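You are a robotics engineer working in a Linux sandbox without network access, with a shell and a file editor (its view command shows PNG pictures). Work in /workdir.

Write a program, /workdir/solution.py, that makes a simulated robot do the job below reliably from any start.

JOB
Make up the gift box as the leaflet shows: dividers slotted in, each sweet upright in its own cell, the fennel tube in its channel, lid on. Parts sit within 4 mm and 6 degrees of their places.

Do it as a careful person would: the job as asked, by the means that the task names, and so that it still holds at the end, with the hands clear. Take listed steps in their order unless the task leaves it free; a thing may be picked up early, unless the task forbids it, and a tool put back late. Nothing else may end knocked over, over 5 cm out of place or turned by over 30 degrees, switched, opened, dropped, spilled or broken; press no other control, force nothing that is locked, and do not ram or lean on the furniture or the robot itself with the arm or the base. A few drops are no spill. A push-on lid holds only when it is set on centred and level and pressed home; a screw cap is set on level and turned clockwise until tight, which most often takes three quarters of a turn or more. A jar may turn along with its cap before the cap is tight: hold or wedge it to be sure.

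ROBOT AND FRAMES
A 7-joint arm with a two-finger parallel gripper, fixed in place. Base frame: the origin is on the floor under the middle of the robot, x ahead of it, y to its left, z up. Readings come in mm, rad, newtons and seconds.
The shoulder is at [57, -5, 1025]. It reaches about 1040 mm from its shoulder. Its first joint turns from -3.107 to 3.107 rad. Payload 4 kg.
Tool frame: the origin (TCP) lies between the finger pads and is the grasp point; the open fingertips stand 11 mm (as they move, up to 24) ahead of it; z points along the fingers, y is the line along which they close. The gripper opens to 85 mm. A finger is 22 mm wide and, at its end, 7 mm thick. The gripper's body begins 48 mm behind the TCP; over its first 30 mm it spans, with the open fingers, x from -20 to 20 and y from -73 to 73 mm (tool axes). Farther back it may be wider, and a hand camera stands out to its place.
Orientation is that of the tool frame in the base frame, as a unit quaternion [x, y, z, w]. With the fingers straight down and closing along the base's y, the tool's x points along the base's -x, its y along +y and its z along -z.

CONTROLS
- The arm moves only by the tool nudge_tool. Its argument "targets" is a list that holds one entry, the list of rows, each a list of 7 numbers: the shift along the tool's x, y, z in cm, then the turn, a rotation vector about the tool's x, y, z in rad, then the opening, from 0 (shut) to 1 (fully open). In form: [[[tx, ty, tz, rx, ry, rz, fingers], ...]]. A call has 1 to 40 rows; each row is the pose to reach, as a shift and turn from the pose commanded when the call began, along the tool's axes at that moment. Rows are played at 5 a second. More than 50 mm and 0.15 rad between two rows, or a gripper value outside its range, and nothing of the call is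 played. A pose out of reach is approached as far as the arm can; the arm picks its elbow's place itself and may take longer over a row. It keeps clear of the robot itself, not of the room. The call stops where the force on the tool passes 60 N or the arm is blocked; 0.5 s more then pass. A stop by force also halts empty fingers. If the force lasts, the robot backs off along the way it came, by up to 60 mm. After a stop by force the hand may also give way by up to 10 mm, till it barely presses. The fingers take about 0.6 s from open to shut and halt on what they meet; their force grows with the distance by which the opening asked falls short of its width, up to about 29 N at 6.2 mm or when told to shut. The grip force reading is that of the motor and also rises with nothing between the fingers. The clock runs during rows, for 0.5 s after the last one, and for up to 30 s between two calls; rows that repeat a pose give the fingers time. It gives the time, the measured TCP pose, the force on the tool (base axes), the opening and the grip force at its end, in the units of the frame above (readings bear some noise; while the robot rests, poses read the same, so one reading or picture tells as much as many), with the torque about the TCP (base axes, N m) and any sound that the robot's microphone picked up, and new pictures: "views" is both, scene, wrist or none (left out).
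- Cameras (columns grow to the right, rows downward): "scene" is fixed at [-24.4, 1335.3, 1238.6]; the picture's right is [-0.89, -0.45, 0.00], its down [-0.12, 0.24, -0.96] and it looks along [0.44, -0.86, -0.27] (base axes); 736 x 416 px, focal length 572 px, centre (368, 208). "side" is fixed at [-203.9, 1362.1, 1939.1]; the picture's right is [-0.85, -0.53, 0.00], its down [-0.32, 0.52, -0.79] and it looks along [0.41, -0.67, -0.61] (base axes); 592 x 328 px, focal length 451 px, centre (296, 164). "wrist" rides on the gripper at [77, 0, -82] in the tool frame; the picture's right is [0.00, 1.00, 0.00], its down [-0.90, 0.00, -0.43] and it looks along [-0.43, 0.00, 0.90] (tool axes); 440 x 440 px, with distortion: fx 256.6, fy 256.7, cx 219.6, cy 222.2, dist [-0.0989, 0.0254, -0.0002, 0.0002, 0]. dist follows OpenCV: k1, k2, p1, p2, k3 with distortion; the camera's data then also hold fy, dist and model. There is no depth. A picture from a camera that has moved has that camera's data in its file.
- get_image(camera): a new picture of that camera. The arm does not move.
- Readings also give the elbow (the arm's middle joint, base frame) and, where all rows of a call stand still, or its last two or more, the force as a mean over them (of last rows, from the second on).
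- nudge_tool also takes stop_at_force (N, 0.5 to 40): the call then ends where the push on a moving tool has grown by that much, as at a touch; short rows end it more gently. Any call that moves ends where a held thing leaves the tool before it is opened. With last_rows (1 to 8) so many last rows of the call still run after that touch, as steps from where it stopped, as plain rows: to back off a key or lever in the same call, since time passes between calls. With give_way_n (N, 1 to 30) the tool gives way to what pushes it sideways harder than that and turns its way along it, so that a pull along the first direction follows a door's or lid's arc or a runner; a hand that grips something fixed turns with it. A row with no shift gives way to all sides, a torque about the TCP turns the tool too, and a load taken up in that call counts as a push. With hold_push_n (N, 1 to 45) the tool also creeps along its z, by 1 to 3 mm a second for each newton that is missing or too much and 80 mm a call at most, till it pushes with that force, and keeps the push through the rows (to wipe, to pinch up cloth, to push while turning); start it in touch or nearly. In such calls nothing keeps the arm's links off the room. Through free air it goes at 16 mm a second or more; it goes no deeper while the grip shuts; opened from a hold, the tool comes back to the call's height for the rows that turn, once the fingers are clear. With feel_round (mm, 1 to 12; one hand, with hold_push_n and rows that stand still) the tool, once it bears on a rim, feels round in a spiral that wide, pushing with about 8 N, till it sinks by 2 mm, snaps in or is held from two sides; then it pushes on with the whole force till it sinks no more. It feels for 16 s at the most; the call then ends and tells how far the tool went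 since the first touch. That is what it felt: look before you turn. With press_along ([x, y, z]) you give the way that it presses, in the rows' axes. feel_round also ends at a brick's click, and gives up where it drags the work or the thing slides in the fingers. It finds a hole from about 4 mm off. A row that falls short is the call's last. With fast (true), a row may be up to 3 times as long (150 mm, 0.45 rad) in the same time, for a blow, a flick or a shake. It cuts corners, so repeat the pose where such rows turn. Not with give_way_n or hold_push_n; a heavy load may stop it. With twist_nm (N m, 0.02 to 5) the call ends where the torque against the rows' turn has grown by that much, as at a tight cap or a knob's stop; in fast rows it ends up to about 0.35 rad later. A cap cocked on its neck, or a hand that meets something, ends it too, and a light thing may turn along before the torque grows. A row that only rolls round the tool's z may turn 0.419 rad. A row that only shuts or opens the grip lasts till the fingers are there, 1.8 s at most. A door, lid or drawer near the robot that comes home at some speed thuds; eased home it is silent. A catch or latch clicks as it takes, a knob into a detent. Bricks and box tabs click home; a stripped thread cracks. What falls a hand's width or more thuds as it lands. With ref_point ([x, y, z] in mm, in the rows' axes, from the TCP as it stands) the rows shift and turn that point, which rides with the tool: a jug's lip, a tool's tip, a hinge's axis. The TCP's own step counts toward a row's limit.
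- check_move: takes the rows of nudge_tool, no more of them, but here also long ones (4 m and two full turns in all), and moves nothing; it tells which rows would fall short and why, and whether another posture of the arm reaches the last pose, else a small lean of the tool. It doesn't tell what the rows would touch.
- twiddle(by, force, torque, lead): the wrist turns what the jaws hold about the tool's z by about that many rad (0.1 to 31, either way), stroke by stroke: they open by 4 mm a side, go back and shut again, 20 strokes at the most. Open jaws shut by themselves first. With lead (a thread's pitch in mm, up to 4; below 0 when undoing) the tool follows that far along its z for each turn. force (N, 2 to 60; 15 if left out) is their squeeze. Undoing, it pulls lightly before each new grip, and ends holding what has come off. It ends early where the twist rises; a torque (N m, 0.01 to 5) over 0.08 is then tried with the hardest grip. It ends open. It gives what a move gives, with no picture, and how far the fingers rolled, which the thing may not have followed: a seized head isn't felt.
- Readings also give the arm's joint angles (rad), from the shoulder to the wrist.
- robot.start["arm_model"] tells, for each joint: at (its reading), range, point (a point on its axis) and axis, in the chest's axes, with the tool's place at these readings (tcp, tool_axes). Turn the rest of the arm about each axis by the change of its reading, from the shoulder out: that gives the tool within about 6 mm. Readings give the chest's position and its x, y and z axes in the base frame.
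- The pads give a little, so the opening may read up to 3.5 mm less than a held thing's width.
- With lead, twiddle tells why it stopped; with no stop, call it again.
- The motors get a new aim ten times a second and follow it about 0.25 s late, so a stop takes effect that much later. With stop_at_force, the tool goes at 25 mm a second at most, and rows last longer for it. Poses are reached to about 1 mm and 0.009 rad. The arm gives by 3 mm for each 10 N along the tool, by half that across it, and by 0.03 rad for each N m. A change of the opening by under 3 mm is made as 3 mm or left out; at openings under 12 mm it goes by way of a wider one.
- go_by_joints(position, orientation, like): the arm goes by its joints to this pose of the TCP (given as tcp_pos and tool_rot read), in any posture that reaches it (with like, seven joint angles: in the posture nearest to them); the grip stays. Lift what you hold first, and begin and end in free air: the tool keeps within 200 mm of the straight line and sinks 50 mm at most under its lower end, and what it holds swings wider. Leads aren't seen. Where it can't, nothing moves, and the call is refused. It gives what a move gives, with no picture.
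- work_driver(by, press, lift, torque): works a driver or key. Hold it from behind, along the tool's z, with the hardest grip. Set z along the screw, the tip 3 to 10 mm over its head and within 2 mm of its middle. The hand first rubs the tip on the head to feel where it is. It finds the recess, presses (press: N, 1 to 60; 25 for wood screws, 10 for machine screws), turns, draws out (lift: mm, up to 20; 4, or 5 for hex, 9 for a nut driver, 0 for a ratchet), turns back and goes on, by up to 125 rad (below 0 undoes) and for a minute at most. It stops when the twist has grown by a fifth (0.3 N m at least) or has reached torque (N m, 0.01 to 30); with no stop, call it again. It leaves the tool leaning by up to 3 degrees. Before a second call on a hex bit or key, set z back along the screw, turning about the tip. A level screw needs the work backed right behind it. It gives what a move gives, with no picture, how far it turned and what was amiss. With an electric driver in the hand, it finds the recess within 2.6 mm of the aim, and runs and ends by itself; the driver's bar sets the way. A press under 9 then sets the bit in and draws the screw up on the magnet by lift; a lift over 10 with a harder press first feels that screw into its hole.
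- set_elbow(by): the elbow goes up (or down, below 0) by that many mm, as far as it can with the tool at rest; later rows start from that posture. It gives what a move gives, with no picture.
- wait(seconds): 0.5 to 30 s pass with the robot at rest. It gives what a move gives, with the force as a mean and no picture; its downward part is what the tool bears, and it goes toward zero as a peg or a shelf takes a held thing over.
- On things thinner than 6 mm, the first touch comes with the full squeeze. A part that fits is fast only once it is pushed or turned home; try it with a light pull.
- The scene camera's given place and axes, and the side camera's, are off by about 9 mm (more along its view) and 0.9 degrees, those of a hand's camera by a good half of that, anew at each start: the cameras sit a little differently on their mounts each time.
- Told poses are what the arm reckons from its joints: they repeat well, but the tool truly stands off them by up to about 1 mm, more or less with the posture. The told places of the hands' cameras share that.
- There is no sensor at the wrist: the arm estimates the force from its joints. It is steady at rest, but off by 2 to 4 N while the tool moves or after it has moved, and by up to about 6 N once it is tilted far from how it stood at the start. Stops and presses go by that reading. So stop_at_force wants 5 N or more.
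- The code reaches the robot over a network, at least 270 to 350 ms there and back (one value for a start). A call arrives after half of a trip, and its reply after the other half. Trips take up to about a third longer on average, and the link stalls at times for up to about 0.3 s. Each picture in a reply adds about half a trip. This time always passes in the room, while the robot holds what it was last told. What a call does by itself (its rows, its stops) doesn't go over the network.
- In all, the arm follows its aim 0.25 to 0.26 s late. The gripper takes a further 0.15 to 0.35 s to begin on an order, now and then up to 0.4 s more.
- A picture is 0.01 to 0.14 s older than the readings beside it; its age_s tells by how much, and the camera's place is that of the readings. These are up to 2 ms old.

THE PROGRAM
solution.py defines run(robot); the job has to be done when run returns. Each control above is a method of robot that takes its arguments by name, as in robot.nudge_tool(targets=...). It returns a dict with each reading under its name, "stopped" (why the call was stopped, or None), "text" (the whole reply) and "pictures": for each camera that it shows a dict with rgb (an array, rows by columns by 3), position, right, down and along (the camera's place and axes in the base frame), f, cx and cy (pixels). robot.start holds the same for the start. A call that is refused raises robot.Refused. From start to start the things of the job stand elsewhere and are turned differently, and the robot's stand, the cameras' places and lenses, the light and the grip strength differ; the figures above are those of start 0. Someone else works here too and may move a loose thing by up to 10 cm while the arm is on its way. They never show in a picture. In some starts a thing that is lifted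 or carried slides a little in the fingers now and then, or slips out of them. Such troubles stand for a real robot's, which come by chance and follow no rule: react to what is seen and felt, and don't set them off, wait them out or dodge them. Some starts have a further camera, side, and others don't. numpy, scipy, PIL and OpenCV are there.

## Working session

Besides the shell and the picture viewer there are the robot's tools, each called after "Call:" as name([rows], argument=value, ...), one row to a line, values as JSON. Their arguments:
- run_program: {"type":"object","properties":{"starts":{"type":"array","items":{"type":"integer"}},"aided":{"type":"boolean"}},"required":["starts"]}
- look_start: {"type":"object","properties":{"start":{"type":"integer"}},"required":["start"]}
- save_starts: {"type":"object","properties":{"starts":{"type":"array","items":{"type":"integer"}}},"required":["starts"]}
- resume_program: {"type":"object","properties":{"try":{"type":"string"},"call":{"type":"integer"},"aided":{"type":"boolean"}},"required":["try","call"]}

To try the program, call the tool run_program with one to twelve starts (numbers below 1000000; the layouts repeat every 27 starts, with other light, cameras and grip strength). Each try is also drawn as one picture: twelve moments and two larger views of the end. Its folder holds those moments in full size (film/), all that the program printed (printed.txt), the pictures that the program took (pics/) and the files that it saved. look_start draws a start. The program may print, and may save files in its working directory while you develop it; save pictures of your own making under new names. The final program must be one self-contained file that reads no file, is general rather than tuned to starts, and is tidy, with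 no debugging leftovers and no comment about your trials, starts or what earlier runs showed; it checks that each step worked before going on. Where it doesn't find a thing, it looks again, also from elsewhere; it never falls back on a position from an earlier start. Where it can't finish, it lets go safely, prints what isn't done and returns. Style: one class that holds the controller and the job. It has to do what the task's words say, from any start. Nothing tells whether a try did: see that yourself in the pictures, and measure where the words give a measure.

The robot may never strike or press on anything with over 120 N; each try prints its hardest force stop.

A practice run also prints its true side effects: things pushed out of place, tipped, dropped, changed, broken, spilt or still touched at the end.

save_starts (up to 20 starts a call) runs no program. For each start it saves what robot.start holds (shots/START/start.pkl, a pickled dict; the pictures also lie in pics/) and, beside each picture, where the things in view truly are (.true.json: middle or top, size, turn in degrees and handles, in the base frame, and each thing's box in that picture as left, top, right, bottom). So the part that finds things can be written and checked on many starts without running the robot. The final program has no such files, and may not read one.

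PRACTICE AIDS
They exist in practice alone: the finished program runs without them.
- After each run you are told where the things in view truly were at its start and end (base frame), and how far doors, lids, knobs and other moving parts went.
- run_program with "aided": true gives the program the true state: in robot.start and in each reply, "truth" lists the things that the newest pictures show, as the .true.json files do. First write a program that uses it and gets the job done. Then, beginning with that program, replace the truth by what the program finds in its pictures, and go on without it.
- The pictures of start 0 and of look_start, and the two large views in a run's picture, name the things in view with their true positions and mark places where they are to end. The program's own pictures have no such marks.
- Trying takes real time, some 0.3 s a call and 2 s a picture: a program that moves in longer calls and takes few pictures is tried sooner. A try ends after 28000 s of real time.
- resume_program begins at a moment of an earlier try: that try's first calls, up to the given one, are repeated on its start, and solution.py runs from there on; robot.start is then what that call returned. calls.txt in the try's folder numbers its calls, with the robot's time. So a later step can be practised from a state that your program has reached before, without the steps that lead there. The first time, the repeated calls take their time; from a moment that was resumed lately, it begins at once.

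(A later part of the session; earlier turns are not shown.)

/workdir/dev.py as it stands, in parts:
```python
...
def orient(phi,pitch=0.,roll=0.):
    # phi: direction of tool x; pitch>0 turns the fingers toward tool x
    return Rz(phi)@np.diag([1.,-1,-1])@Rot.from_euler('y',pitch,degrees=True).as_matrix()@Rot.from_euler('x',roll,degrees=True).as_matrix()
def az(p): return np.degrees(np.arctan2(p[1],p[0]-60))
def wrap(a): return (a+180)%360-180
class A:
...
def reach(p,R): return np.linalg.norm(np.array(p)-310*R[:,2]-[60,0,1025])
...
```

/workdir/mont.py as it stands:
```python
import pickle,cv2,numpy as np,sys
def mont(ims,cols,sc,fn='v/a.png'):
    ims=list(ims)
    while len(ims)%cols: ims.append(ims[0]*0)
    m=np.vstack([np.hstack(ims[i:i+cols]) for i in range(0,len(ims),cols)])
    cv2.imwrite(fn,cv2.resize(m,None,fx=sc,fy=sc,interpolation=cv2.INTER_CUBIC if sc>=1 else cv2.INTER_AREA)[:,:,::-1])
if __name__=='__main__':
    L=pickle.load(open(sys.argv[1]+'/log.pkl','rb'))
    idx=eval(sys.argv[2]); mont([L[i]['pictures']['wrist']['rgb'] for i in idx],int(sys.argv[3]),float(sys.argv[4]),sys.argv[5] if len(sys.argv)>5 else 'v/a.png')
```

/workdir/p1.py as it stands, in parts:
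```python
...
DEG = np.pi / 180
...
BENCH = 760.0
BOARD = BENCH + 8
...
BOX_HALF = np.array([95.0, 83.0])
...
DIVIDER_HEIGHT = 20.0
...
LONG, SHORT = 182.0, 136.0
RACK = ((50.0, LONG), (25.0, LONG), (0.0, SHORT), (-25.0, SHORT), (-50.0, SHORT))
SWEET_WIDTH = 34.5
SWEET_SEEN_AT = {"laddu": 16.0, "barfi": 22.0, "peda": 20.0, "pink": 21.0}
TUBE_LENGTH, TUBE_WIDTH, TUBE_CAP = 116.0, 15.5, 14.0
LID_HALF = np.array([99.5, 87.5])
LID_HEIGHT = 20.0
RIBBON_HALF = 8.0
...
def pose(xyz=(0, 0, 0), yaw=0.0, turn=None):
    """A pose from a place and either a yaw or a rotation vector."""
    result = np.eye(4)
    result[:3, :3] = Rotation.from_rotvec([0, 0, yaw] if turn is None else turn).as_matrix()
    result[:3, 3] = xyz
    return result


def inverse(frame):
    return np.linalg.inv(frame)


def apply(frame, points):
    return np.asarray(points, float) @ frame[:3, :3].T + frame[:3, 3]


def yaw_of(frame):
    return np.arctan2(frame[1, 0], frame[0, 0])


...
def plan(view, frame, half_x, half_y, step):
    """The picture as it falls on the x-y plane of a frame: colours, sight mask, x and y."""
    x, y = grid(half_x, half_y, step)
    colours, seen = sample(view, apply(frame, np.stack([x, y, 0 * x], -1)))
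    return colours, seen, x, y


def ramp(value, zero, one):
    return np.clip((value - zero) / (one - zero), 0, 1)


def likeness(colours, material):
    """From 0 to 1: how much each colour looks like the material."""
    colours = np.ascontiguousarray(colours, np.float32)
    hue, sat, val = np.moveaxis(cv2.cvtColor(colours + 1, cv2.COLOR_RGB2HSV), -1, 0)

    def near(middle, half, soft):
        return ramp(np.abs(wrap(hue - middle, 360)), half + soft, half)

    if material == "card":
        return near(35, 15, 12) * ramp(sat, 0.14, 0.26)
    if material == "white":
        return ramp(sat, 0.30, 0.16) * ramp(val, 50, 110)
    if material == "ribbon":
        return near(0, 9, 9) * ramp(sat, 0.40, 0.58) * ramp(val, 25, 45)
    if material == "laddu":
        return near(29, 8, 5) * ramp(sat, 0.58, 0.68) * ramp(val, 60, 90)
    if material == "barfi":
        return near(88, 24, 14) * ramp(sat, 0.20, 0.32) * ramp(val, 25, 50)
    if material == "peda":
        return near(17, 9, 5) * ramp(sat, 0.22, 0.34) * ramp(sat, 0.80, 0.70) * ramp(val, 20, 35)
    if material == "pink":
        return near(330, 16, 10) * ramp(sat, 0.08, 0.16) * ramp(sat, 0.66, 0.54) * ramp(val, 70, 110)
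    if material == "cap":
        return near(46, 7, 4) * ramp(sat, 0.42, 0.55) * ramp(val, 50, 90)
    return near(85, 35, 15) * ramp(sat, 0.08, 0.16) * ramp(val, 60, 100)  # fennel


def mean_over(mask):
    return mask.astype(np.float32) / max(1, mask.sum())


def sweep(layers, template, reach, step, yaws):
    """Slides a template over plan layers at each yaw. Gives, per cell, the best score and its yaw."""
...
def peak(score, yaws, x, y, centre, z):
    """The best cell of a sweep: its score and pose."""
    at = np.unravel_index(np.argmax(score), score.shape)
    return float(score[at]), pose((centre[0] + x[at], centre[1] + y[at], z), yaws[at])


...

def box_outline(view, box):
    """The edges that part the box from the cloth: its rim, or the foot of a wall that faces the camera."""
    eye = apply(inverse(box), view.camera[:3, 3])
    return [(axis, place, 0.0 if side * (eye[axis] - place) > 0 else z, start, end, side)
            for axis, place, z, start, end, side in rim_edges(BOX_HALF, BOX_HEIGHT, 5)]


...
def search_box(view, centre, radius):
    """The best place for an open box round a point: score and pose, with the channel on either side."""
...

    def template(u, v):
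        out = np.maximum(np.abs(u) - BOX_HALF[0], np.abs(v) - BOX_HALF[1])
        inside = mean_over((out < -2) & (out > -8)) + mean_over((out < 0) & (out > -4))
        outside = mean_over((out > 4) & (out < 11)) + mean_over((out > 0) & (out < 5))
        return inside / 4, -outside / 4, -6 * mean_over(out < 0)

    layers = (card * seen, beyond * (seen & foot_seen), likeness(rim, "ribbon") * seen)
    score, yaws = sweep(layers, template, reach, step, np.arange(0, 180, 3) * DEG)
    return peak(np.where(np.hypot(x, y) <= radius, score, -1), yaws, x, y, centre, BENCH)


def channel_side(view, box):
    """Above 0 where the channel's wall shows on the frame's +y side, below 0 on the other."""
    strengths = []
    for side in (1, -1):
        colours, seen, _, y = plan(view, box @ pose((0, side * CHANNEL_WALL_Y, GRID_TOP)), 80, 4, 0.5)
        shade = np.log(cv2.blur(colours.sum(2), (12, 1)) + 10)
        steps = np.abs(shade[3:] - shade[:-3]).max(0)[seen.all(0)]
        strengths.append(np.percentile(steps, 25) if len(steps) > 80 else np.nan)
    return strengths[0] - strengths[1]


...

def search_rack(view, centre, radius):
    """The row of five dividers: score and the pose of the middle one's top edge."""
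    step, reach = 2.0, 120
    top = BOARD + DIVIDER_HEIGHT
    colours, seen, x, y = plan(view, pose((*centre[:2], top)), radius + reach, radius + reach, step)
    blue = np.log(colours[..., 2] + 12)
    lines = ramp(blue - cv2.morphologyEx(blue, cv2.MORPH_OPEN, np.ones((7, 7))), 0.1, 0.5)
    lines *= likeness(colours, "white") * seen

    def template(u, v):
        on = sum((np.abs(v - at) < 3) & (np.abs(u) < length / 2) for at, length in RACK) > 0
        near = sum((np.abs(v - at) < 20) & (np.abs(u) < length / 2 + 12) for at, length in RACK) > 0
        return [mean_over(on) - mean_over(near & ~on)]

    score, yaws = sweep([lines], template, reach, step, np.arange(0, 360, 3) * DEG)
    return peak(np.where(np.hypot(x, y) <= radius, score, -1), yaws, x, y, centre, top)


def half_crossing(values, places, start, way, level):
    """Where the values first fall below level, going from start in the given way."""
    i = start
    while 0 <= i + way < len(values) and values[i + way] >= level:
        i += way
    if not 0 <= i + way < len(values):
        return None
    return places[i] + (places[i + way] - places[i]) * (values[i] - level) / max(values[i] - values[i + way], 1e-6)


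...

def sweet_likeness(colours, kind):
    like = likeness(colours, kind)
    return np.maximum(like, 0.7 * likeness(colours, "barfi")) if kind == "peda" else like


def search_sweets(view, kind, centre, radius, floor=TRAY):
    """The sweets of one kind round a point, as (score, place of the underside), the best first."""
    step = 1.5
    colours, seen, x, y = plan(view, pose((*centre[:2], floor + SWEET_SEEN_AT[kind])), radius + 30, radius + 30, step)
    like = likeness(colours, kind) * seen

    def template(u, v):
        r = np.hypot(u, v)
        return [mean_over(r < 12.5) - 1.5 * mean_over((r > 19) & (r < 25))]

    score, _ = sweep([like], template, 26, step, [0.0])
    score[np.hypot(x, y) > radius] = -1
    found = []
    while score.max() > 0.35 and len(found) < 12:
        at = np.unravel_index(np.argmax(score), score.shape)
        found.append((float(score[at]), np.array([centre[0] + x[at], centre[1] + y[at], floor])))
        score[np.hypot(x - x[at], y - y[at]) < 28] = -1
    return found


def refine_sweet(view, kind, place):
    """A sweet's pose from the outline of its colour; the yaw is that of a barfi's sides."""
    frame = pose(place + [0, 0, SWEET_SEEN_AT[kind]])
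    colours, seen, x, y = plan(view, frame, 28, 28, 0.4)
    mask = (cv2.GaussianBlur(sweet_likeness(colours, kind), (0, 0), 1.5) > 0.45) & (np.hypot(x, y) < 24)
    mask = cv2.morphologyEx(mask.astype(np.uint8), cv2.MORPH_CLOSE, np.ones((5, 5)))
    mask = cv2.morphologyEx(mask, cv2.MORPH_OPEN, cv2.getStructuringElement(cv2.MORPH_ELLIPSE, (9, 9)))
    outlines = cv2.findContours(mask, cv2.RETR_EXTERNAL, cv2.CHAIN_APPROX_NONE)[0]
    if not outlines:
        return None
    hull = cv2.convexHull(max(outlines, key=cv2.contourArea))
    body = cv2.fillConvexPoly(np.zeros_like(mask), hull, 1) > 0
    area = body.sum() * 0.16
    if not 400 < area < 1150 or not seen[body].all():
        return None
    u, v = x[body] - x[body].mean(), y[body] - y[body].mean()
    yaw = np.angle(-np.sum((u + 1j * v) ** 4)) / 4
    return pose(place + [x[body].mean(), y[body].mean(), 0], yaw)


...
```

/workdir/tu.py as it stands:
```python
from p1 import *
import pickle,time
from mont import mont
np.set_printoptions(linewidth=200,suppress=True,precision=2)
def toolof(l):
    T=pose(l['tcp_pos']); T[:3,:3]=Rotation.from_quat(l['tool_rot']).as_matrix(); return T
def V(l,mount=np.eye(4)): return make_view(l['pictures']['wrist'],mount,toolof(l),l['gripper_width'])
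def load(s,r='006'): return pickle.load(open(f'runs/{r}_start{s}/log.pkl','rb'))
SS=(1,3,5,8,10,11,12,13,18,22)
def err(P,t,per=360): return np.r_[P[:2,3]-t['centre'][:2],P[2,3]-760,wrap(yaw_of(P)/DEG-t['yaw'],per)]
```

View /workdir/v/a.png

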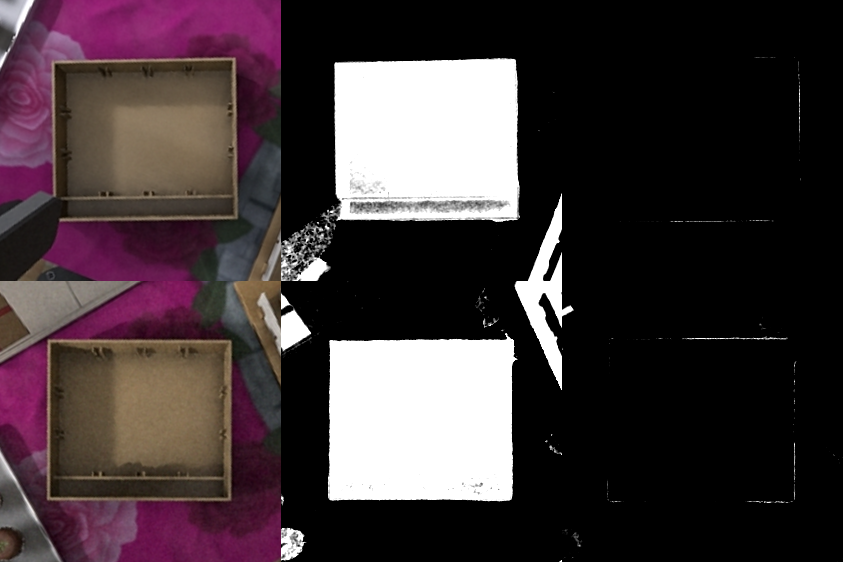

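```bash
cd /workdir && ls shots/0 shots/0/pics; cat > t.py <<'E'
from tu import *
import json,glob
from dev import orient,reach,az
print(json.dumps(load(1)[1]['truth'])[:2600])
def best(p,yaw,zs):
    for pitch in range(12,50,3):
        for h in (yaw,yaw+180):
            R=orient(h,pitch)
            r=max(reach(np.r_[p[:2],z]-24*R[:,2],R) for z in zs)
            if r<718 and abs(wrap(h-az(p),360))<=95: return pitch
    return -int(min(reach(np.r_[p[:2],zs[-1]]-24*orient(h,pt)[:,2],orient(h,pt)) for h in (yaw,yaw+180) for pt in range(12,36,3)))
for s in range(27):
    T={}
    for f in glob.glob(f'shots/{s}/pics/*.true.json'):
        d=json.load(open(f)); d=d if isinstance(d,list) else d.get('things',d)
        for i,t in enumerate(d): T.setdefault(t['name']+str(t['centre']),t)
    T=list(T.values())
    b=[t for t in T if 'box' in t['name'] and 'lid' not in t['name']][0]; B=pose((*b['centre'][:2],760),b['yaw']*DEG)
    D=[t for t in T if 'divider' in t['name']]
    print(s,b['centre'][:2],b['yaw'],'pick',[best(np.array(t['centre'],float),t['yaw'],(778,830)) for t in D],'place',[best(apply(B,(x,y,0)),b['yaw']+a,(773,815)) for x,y,a in((0,12,0),(0,-34,0),(-46,-11,90),(0,-11,90),(46,-11,90))])
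E
python3 t.py
```

```text
shots/0:
pics
start.pkl

shots/0/pics:
000_scene.json
000_scene.png
000_scene.true.json
000_side.json
000_side.png
000_side.true.json
000_wrist.json
000_wrist.png
000_wrist.true.json
[{"name": "open gift box", "centre": [656.0, 86.0, 777.0], "size": [190.0, 166.0, 35.0], "yaw": 83.0, "tilt": 0, "foot_top_z": [760.0, 795.0]}, {"name": "long divider", "centre": [641.0, 357.0, 778.0], "size": [182.0, 3.0, 20.0], "yaw": -11.0, "tilt": 0, "foot_top_z": [768.0, 788.0]}, {"name": "long divider", "centre": [636.0, 332.0, 778.0], "size": [182.0, 3.0, 20.0], "yaw": -11.0, "tilt": 0, "foot_top_z": [768.0, 788.0]}, {"name": "short divider", "centre": [631.0, 308.0, 778.0], "size": [136.0, 3.0, 20.0], "yaw": -11.0, "tilt": 0, "foot_top_z": [768.0, 788.0]}, {"name": "short divider", "centre": [626.0, 283.0, 778.0], "size": [136.0, 3.0, 20.0], "yaw": -11.0, "tilt": 0, "foot_top_z": [768.0, 788.0]}, {"name": "short divider", "centre": [621.0, 259.0, 778.0], "size": [136.0, 3.0, 20.0], "yaw": -11.0, "tilt": 0, "foot_top_z": [768.0, 788.0]}, {"name": "gift box lid", "centre": [640.0, 524.0, 785.0], "size": [199.0, 175.0, 37.0], "yaw": -9.0, "tilt": 3, "foot_top_z": [760.0, 811.0]}, {"name": "orange laddu", "centre": [543.0, -126.0, 778.0], "size": [36.0, 35.0, 28.0], "yaw": -80.0, "tilt": 0, "foot_top_z": [764.0, 792.0]}, {"name": "orange laddu", "centre": [553.0, -189.0, 778.0], "size": [36.0, 35.0, 28.0], "yaw": -80.0, "tilt": 0, "foot_top_z": [764.0, 792.0]}, {"name": "orange laddu", "centre": [564.0, -252.0, 778.0], "size": [36.0, 35.0, 28.0], "yaw": -80.0, "tilt": 0, "foot_top_z": [764.0, 792.0]}, {"name": "pistachio barfi", "centre": [594.0, -117.0, 778.0], "size": [36.0, 35.0, 28.0], "yaw": -80.0, "tilt": 0, "foot_top_z": [764.0, 792.0]}, {"name": "pistachio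 barfi", "centre": [604.0, -180.0, 778.0], "size": [36.0, 35.0, 28.0], "yaw": -80.0, "tilt": 0, "foot_top_z": [764.0, 792.0]}, {"name": "pistachio barfi", "centre": [615.0, -243.0, 778.0], "size": [36.0, 35.0, 28.0], "yaw": -80.0, "tilt": 0, "foot_top_z": [764.0, 792.0]}, {"name": "brown peda", "centre": [645.0, -108.0, 778.0], "size": [36.0, 35.0, 28.0], "yaw": -80.0, "tilt": 0, "foot_top_z": [764.0, 792.0]}, {"name": "brown peda", "centre": [656.0, -172.0, 778.0], "size": [36.0, 35.0, 28.0], "yaw": -80.0, "tilt": 0, "foot_top_z": [764.0, 792.0]}, {"name": "brown peda", "centre": [666.0, -235.0, 778.0], "size": [36.0, 35.0, 28.0], "yaw": -80.0, "tilt": 0, "foot_top_z": [764.0, 792.0]}]
0 [680.0, 167.0] -128.0 pick [12, 12, 12, 12, 12] place [12, 12, 12, 12, 12]
1 [656.0, 86.0] 83.0 pick [12, 12, 12, 12, 12] place [12, 12, 12, 12, 12]
2 [560.0, 182.0] 56.0 pick [12, 12, 12, 12, 12] place [12, 12, 12, 12, 12]
3 [707.0, 164.0] 84.0 pick [12, 12, 12, 12, 12] place [12, 12, 12, 12, 12]
4 [627.0, 202.0] -6.0 pick [12, 12, 12, 12, 12] place [12, 12, 12, 12, 12]
5 [585.0, 91.0] -66.0 pick [12, 12, 12, 12, 12] place [12, 12, 12, 12, 12]
6 [602.0, 78.0] 5.0 pick [12, 12, 12, 12, 12] place [12, 12, 12, 12, 12]
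7 [715.0, 145.0] 124.0 pick [12, 12, 12, 12, 12] place [12, 12, 12, 12, 12]
8 [727.0, 141.0] 115.0 pick [12, 12, 12, 12, 12] place [12, 12, 12, 12, 12]
9 [719.0, 74.0] 113.0 pick [12, 12, 12, 12, 12] place [12, 12, 12, 12, 12]
10 [545.0, 98.0] 68.0 pick [12, 12, 12, 12, 12] place [12, 12, 12, 12, 12]
11 [545.0, 227.0] -39.0 pick [12, 12, 12, 12, 12] place [12, 12, 12, 12, 12]
12 [676.0, 106.0] -85.0 pick [12, 12, 12, 12, 12] place [12, 12, 12, 12, 12]
13 [589.0, 186.0] 121.0 pick [12, 12, 12, 12, 12] place [12, 12, 12, 12, 12]
14 [592.0, 106.0] 104.0 pick [12, 12, 12, 12, 12] place [12, 12, 12, 12, 12]
15 [639.0, 111.0] -83.0 pick [12, 12, 12, 12, 12] place [12, 12, 12, 12, 12]
16 [618.0, 135.0] 3.0 pick [12, 12, 12, 12, 12] place [12, 12, 12, 12, 12]
17 [633.0, 166.0] 111.0 pick [12, 12, 12, 12, 12] place [12, 12, 12, 12, 12]
18 [632.0, 176.0] -13.0 pick [12, 12, 12, 12, 12] place [12, 12, 12, 12, 12]
19 [630.0, 67.0] 100.0 pick [12, 12, 12, 12, 12] place [12, 12, 12, 12, 12]
20 [587.0, 50.0] 17.0 pick [12, 12, 12, 12, 12] place [12, 12, 12, 12, 12]
21 [595.0, 83.0] -42.0 pick [12, 12, 12, 12, 12] place [12, 12, 12, 12, 12]
22 [721.0, 197.0] 157.0 pick [15, 12, 12, 12, 12] place [12, 12, 12, 12, 12]
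23 [689.0, 241.0] -111.0 pick [12, 12, 12, 12, 12] place [12, 12, 12, 12, 12]
24 [697.0, 95.0] 141.0 pick [12, 12, 12, 12, 12] place [12, 12, 12, 12, 12]
25 [600.0, 192.0] -160.0 pick [12, 12, 12, 12, 12] place [12, 12, 12, 12, 12]
26 [646.0, 106.0] -14.0 pick [12, 12, 12, 12, 12] place [12, 12, 12, 12, 12]
```

```bash
cd /workdir && python3 - <<'E'
s=open('p1.py').read()
s=s.replace("LID_HEIGHT = 20.0","LID_HEIGHT = 18.3")
s=s.replace('''        return near(35, 15, 12) * ramp(sat, 0.14, 0.26)''','''        return near(35, 15, 12) * ramp(sat, 0.14, 0.26)''')
old=s[s.index("    def template(u, v):\n        out = np.maximum(np.abs(u) - BOX_HALF[0]"):s.index("def channel_side")]
new='''    def template(u, v):
        out = np.maximum(np.abs(u) - BOX_HALF[0], np.abs(v) - BOX_HALF[1])
        inside = 0.8 * mean_over((out < -5) & (out > -35)) + 0.2 * mean_over((out < 0) & (out > -6))
        outside = 0.8 * mean_over((out > 6) & (out < 13)) + 0.2 * mean_over((out > 0) & (out < 6))
        return inside / 2, -outside / 2, -mean_over(out < -5) * 6

    ribbon = cv2.erode(likeness(rim, "ribbon"), np.ones((2, 2)))
    layers = (card * seen, beyond * (seen & foot_seen), ribbon * seen)
    score, yaws = sweep(layers, template, reach, step, np.arange(0, 180, 3) * DEG)
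    return peak(np.where(np.hypot(x, y) <= radius, score, -1), yaws, x, y, centre, BENCH)


'''
s=s.replace(old,new)
old=s[s.index("def search_rack"):s.index("def half_crossing")]
new='''def search_divider(view, centre, radius, length, box):
    """A divider that stands on the card-coloured board: score and the pose of its top edge."""
    step, reach = 2.0, 120
    top = BOARD + DIVIDER_HEIGHT
    colours, seen, x, y = plan(view, pose((*centre[:2], top)), radius + reach, radius + reach, step)
    blue = np.log(colours[..., 2] + 12)
    lines = ramp(blue - cv2.morphologyEx(blue, cv2.MORPH_OPEN, np.ones((7, 7))), 0.1, 0.5)
    lines = cv2.dilate(lines * likeness(colours, "white"), np.ones((2, 2))) * seen
    board = likeness(colours, "card") * seen

    def template(u, v):
        u, v = np.abs(u) - length / 2, np.abs(v)
        past = (u > 5) & (u < 20) & (v < 3)
        beside = (u < 0) & (v > 9) & (v < 16)
        return mean_over((u < 0) & (v < 1.5)) - 0.6 * mean_over(past) - 0.5 * mean_over(beside), 0.5 * mean_over(beside)

    score, yaws = sweep([lines, np.minimum(board * 1.5, 1) - 1], template, reach, step, np.arange(0, 180, 2) * DEG)
    wanted = (np.hypot(x, y) <= radius) & ~over_box(box, centre[0] + x, centre[1] + y)
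    return peak(np.where(wanted, score, -1), yaws, x, y, centre, top)


'''
s=s.replace(old,new)
s=s.replace('''def box_outline(view, box):''','''def over_box(box, x, y):
    local = apply(inverse(box), np.stack([x, y, 0 * x], -1))
    return np.all(np.abs(local[..., :2]) < BOX_HALF, -1)


def box_outline(view, box):''')
s=s.replace('''RACK = ((50.0, LONG), (25.0, LONG), (0.0, SHORT), (-25.0, SHORT), (-50.0, SHORT))\n''','')
s=s.replace('''    like = likeness(colours, kind)
    return np.maximum(like, 0.7 * likeness(colours, "barfi")) if kind == "peda" else like
''','''    """How much a plan looks like the sweet, with the sprinkles on it filled in."""
    size = 2 * int(SPRINKLES[kind] / step) + 1
    disc = cv2.getStructuringElement(cv2.MORPH_ELLIPSE, (size, size))
    return cv2.morphologyEx(likeness(colours, kind), cv2.MORPH_CLOSE, disc)
''').replace("def sweet_likeness(colours, kind):","def sweet_likeness(colours, kind, step):")
s=s.replace("like = likeness(colours, kind) * seen","like = sweet_likeness(colours, kind, step) * seen").replace("sweet_likeness(colours, kind), (0, 0)","sweet_likeness(colours, kind, 0.4), (0, 0)")
s=s.replace('''TUBE_LENGTH,''','''SPRINKLES = {"laddu": 1.5, "barfi": 1.5, "peda": 6.0, "pink": 1.5}\nTUBE_LENGTH,''',1)
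open('p1.py','w').write(s)
E
cat > t.py <<'E'
from tu import *
M=pickle.load(open('mounts.pkl','rb'))
for s in SS:
    L=load(s); T=L[1]['truth']; t=T[0]; B=pose((*t['centre'][:2],760),t['yaw']*DEG)
    o=[]
    for i in (0,1,2):
        v=V(L[i]); sc,P=search_box(v,v.camera[:3,3]+[60,0,0],230); o.append('%.2f%s'%(sc,'*' if abs(err(P,t,180)[[0,1,3]]).max()<11 else ''))
    o.append('|')
    for ln,ids in((LONG,(1,2)),(SHORT,(3,4,5))):
      for i in (0,1,2,4):
        v=V(L[i],M[s]); sc,P=search_divider(v,v.camera[:3,3]+[60,0,0],230,ln,B); o.append('%.2f%s'%(sc,'*' if min(abs(err(P,T[k],180)[[0,1,3]]).max() for k in ids)<9 else ''))
      o.append('|')
    for kind,ids in(('laddu',(7,8,9)),('barfi',(10,11,12)),('peda',(13,14,15)),('pink',())):
        v=V(L[0],M[s]); f=search_sweets(v,kind,v.camera[:3,3]+[60,0,0],260); o.append(' '.join('%.2f'%a for a,_ in f[2:4])+';')
    print(s,*o)
E
time python3 t.py
```

```text
1 0.95* 0.96* 0.62 | 0.21 0.98* 0.98* 0.99* | 0.22 1.00* 1.00* 1.00* | 0.98; 1.00 0.37; 0.69; 0.99 0.46;
3 0.44 0.98* 0.63 | 0.24 0.77 0.96* 0.98* | 0.31 1.00* 1.00* 1.00* | 0.99; 1.00 0.46; 0.87 0.66; 0.99 0.62;
5 0.95* 0.98* 0.69 | 0.27 0.99* 0.95* 0.93* | 0.39 1.00* 1.00* 1.00* | 0.98; 1.00 0.44; 1.00 0.82; 0.99 0.58;
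8 0.41 0.96* 0.61 | 0.29 0.86* 0.96* 0.97* | 0.29 1.00* 1.00* 1.00* | 0.97; 1.00 0.37; 0.91 0.53; 0.97 0.62;
10 0.85* 0.80* 0.52 | 0.20 0.85* 0.90* 0.96* | 0.36 1.00* 0.92 1.00* | ; 1.00; 0.99 0.62; 1.00;
11 0.27 0.97* 0.68 | 0.26 0.45 0.98* 0.97* | 0.38 0.59* 1.00* 1.00* | 0.82; 1.00; 0.99 0.48; 1.00 0.64;
12 0.92 0.95* 0.53 | 0.11 0.99* 0.98* 0.99* | 0.14 1.00* 1.00* 1.00* | 0.96; 1.00; 0.77 0.71; 0.96 0.47;
13 0.44 0.89* 0.62 | 0.36 0.78 0.98* 0.97* | 0.32 1.00* 1.00* 1.00* | 0.98; 1.00 0.37; 1.00 0.48; 1.00 0.59;
18 0.40 0.97* 0.65 | 0.10 0.77 0.99* 0.99* | 0.07 1.00* 1.00* 1.00* | 0.98; 1.00; 0.74 0.38; 0.92 0.60;
22 0.36 0.95* 0.70 | 0.28 0.76 0.90* 0.97* | 0.29 1.00* 1.00* 1.00* | 0.98; 0.99 0.51; 0.92 0.63; 0.97 0.46;
real	1m34.400s
user	1m33.763s
sys	0m1.111s
```

```bash
cd /workdir && cat > t.py <<'E'
from tu import *
M=pickle.load(open('mounts.pkl','rb'))
ims=[];ims2=[]
for s in SS:
    L=load(s); T=L[1]['truth']
    v=V(L[13],M[s])
    c,seen,x,y=plan(v,pose((*T[14]['centre'][:2],784)),25,25,.4)
    ims.append(c.clip(0,255).astype(np.uint8)); ims2.append(np.repeat((likeness(c,'peda')*255).astype(np.uint8)[...,None],3,2))
    hsv=cv2.cvtColor(c+1,cv2.COLOR_RGB2HSV); m=(np.hypot(x,y)<13)&(np.hypot(x,y)>8)
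    v=V(L[0],M[s]); f=search_sweets(v,'peda',v.camera[:3,3]+[60,0,0],260)
    print(s,np.percentile(hsv[m],[10,50,90],axis=0).T.ravel(),[(round(a,2),b[:2].round()) for a,b in f if min(np.hypot(*(b[:2]-T[k]['centre'][:2])) for k in (13,14,15))>10][:2])
mont(ims+ims2,10,1)
E
time python3 t.py
```

```text
1 [ 20.46  21.87  23.67   0.39   0.44   0.54  90.05 102.73 116.46] []
3 [ 18.48  20.44  22.31   0.42   0.46   0.55  77.86  89.56 105.39] [(0.66, array([ 508., -289.])), (0.55, array([ 468., -250.]))]
5 [ 18.61  20.61  23.13   0.45   0.49   0.56 104.47 122.55 141.87] [(0.82, array([423.,  -6.])), (0.56, array([ 354., -195.]))]
8 [ 18.16  19.96  22.41   0.38   0.42   0.53  76.3   94.72 106.88] [(0.53, array([687.,  30.])), (0.42, array([ 510., -288.]))]
10 [13.92 16.68 19.9   0.34  0.4   0.51 69.41 83.14 93.99] [(0.62, array([ 451., -197.])), (0.54, array([ 447., -134.]))]
11 [ 18.27  19.88  22.19   0.41   0.47   0.53  89.94 104.1  123.24] [(0.48, array([ 335., -155.])), (0.41, array([451., -91.]))]
12 [ 17.84  20.2   25.25   0.36   0.45   0.52 101.73 115.6  141.43] [(0.71, array([513.,  60.])), (0.68, array([ 513., -300.]))]
13 [ 16.92  19.89  22.98   0.4    0.46   0.54  79.57  91.19 106.1 ] [(0.48, array([ 327., -162.])), (0.45, array([ 452., -137.]))]
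18 [ 19.07  21.3   23.18   0.38   0.44   0.54  85.16  99.25 116.01] [(0.38, array([ 454., -125.]))]
22 [ 19.56  20.87  22.47   0.46   0.52   0.58 113.17 128.08 150.97] [(0.63, array([ 514., -272.])), (0.56, array([515.,  86.]))]
real	0m0.939s
user	0m0.962s
sys	0m0.170s
```

View /workdir/v/a.png

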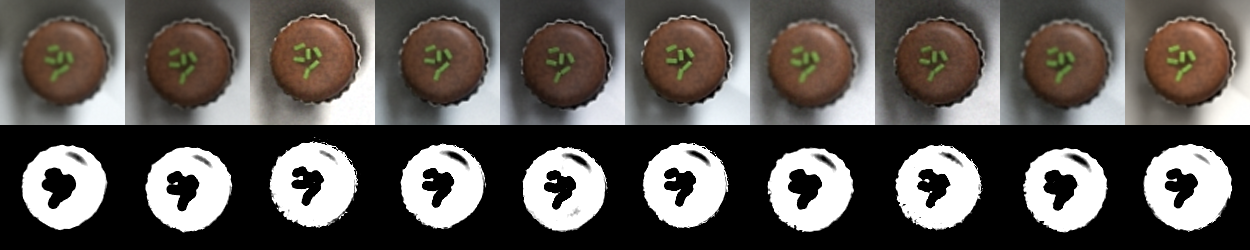

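```bash
cd /workdir && python3 - <<'E'
s=open('p1.py').read()
a=s.index("def sweet_likeness"); b=s.index("def search_sweets")
s=s[:a]+s[b:]
s=s.replace('''SPRINKLES = {"laddu": 1.5, "barfi": 1.5, "peda": 6.0, "pink": 1.5}\n''','')
s=s.replace("    like = sweet_likeness(colours, kind, step) * seen\n","    sprinkled = 8.5 if kind == \"peda\" else 0.0\n")
s=s.replace("sweet_likeness(colours, kind, 0.4), (0, 0)","likeness(colours, kind), (0, 0)")
s=s.replace('''        return [mean_over(r < 12.5) - 1.5 * mean_over((r > 19) & (r < 25))]

    score, _ = sweep([like], template, 26, step, [0.0])
''','''        return [mean_over((r >= sprinkled) & (r < 13)) - 1.5 * mean_over((r > 19) & (r < 25))]

    score, _ = sweep([likeness(colours, kind) * seen], template, 26, step, [0.0])
    if sprinkled:
        score *= ramp(cv2.blur(likeness(colours, "sprinkle"), (9, 9)), 0.03, 0.2)
''')
s=s.replace('''    if material == "pink":''','''    if material == "sprinkle":
        return near(75, 32, 8) * ramp(sat, 0.25, 0.35)
    if material == "pink":''')
open('p1.py','w').write(s)
E
cat > t.py <<'E'
from tu import *
M=pickle.load(open('mounts.pkl','rb'))
for s in SS:
    L=load(s); T=L[1]['truth']; o=[]
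    for i in (0,12):
      for kind in('laddu','barfi','peda','pink'):
        v=V(L[i],M[s]); f=search_sweets(v,kind,v.camera[:3,3]+[60,0,0],260); o.append(' '.join('%.2f'%a for a,_ in f[1:4])+';')
      o.append('|')
    print(s,*o)
E=[]
for kind,ids in(('laddu',(7,8,9)),('barfi',(10,11,12)),('peda',(13,14,15))):
  R=[]
  for s in SS:
    L=load(s); T=L[1]['truth']
    for i in (12,13,14):
      v=V(L[i],M[s])
      for k in ids:
        c=np.r_[T[k]['centre'][:2],764.]; P=refine_sweet(v,kind,c)
        if P is not None: R.append([*(P[:2,3]-c[:2]),*((c[:2]-v.camera[:2,3])/(v.camera[2,3]-784)),wrap(yaw_of(P)/DEG-T[k]['yaw'],90)])
  R=np.array(R); A=np.r_[R[:,2],R[:,3]]; b=np.r_[R[:,0],R[:,1]]; k=A@b/(A@A)
  print(kind,len(R),'dz',k,'res',np.std(b-k*A),np.abs(b-k*A).max(),'yaw',R[:,4].mean(),R[:,4].std(),np.abs(R[:,4]).max())
E
time python3 t.py
```

```text
1 0.98 0.97; 1.00 1.00; 0.93 0.82; 1.00 0.99 0.46; | 0.97 0.96; 1.00 1.00 0.36; 0.98 0.90; 0.99 0.98 0.51; |
3 0.98 0.98; 1.00 1.00 0.41; 0.93 0.92; 0.99 0.99 0.59; | 0.98 0.97; 0.99 0.99 0.38; 0.98 0.96; 1.00 1.00 0.55; |
5 0.97 0.97; 1.00 1.00 0.38; 0.98 0.97; 0.99 0.99 0.55; | 0.97 0.96; 0.99 0.99 0.37; 0.99 0.98; 0.98 0.95 0.50; |
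8 0.96 0.96; 1.00 0.99; 0.94 0.88; 0.99 0.97 0.60; | 0.95 0.94; 0.98 0.97; 0.98 0.90; 1.00 1.00 0.42; |
10 0.97; 0.99 0.98; 0.94 0.83; 1.00 0.99; | 0.96 0.94; 0.96 0.95; 0.99 0.91; 1.00 1.00; |
11 0.96 0.78; 1.00 1.00; 0.99 0.94; 1.00 1.00 0.60; | 0.95 0.94; 0.98 0.98 0.36; 0.97 0.92; 1.00 1.00 0.52; |
12 0.95 0.95; 1.00 1.00; 0.92 0.80; 0.96 0.96 0.44; | 0.95 0.94; 0.99 0.99; 0.98 0.91; 0.98 0.97 0.59; |
13 0.98 0.97; 1.00 1.00; 0.99 0.98; 1.00 1.00 0.57; | 0.97 0.95; 0.98 0.98 0.38; 0.98 0.96; 1.00 1.00 0.73; |
18 0.97 0.97; 1.00 1.00; 0.94 0.92; 0.98 0.93 0.57; | 0.96 0.94; 1.00 0.99; 0.97 0.89; 1.00 0.97 0.55; |
22 0.97 0.97; 1.00 0.99 0.46; 0.95 0.90; 0.96 0.94 0.43; | 0.96 0.96; 1.00 0.99 0.44; 0.98 0.97; 0.96 0.96 0.45; |
laddu 42 dz -0.16763168993851157 res 0.9594002178500056 2.5758715418513085 yaw 9.716778586492685 26.51352702289795 43.31417331463673
barfi 43 dz -5.1181139891114364 res 1.0993829209467836 3.5655203219067118 yaw -0.968545025014618 2.1213766917772374 5.793407206667609
peda 70 dz -1.3335062612555417 res 0.8586116550838657 2.3547939733299965 yaw 16.056966985515107 19.69248156554248 44.27750285787741
real	0m3.927s
user	0m3.614s
sys	0m0.763s
```

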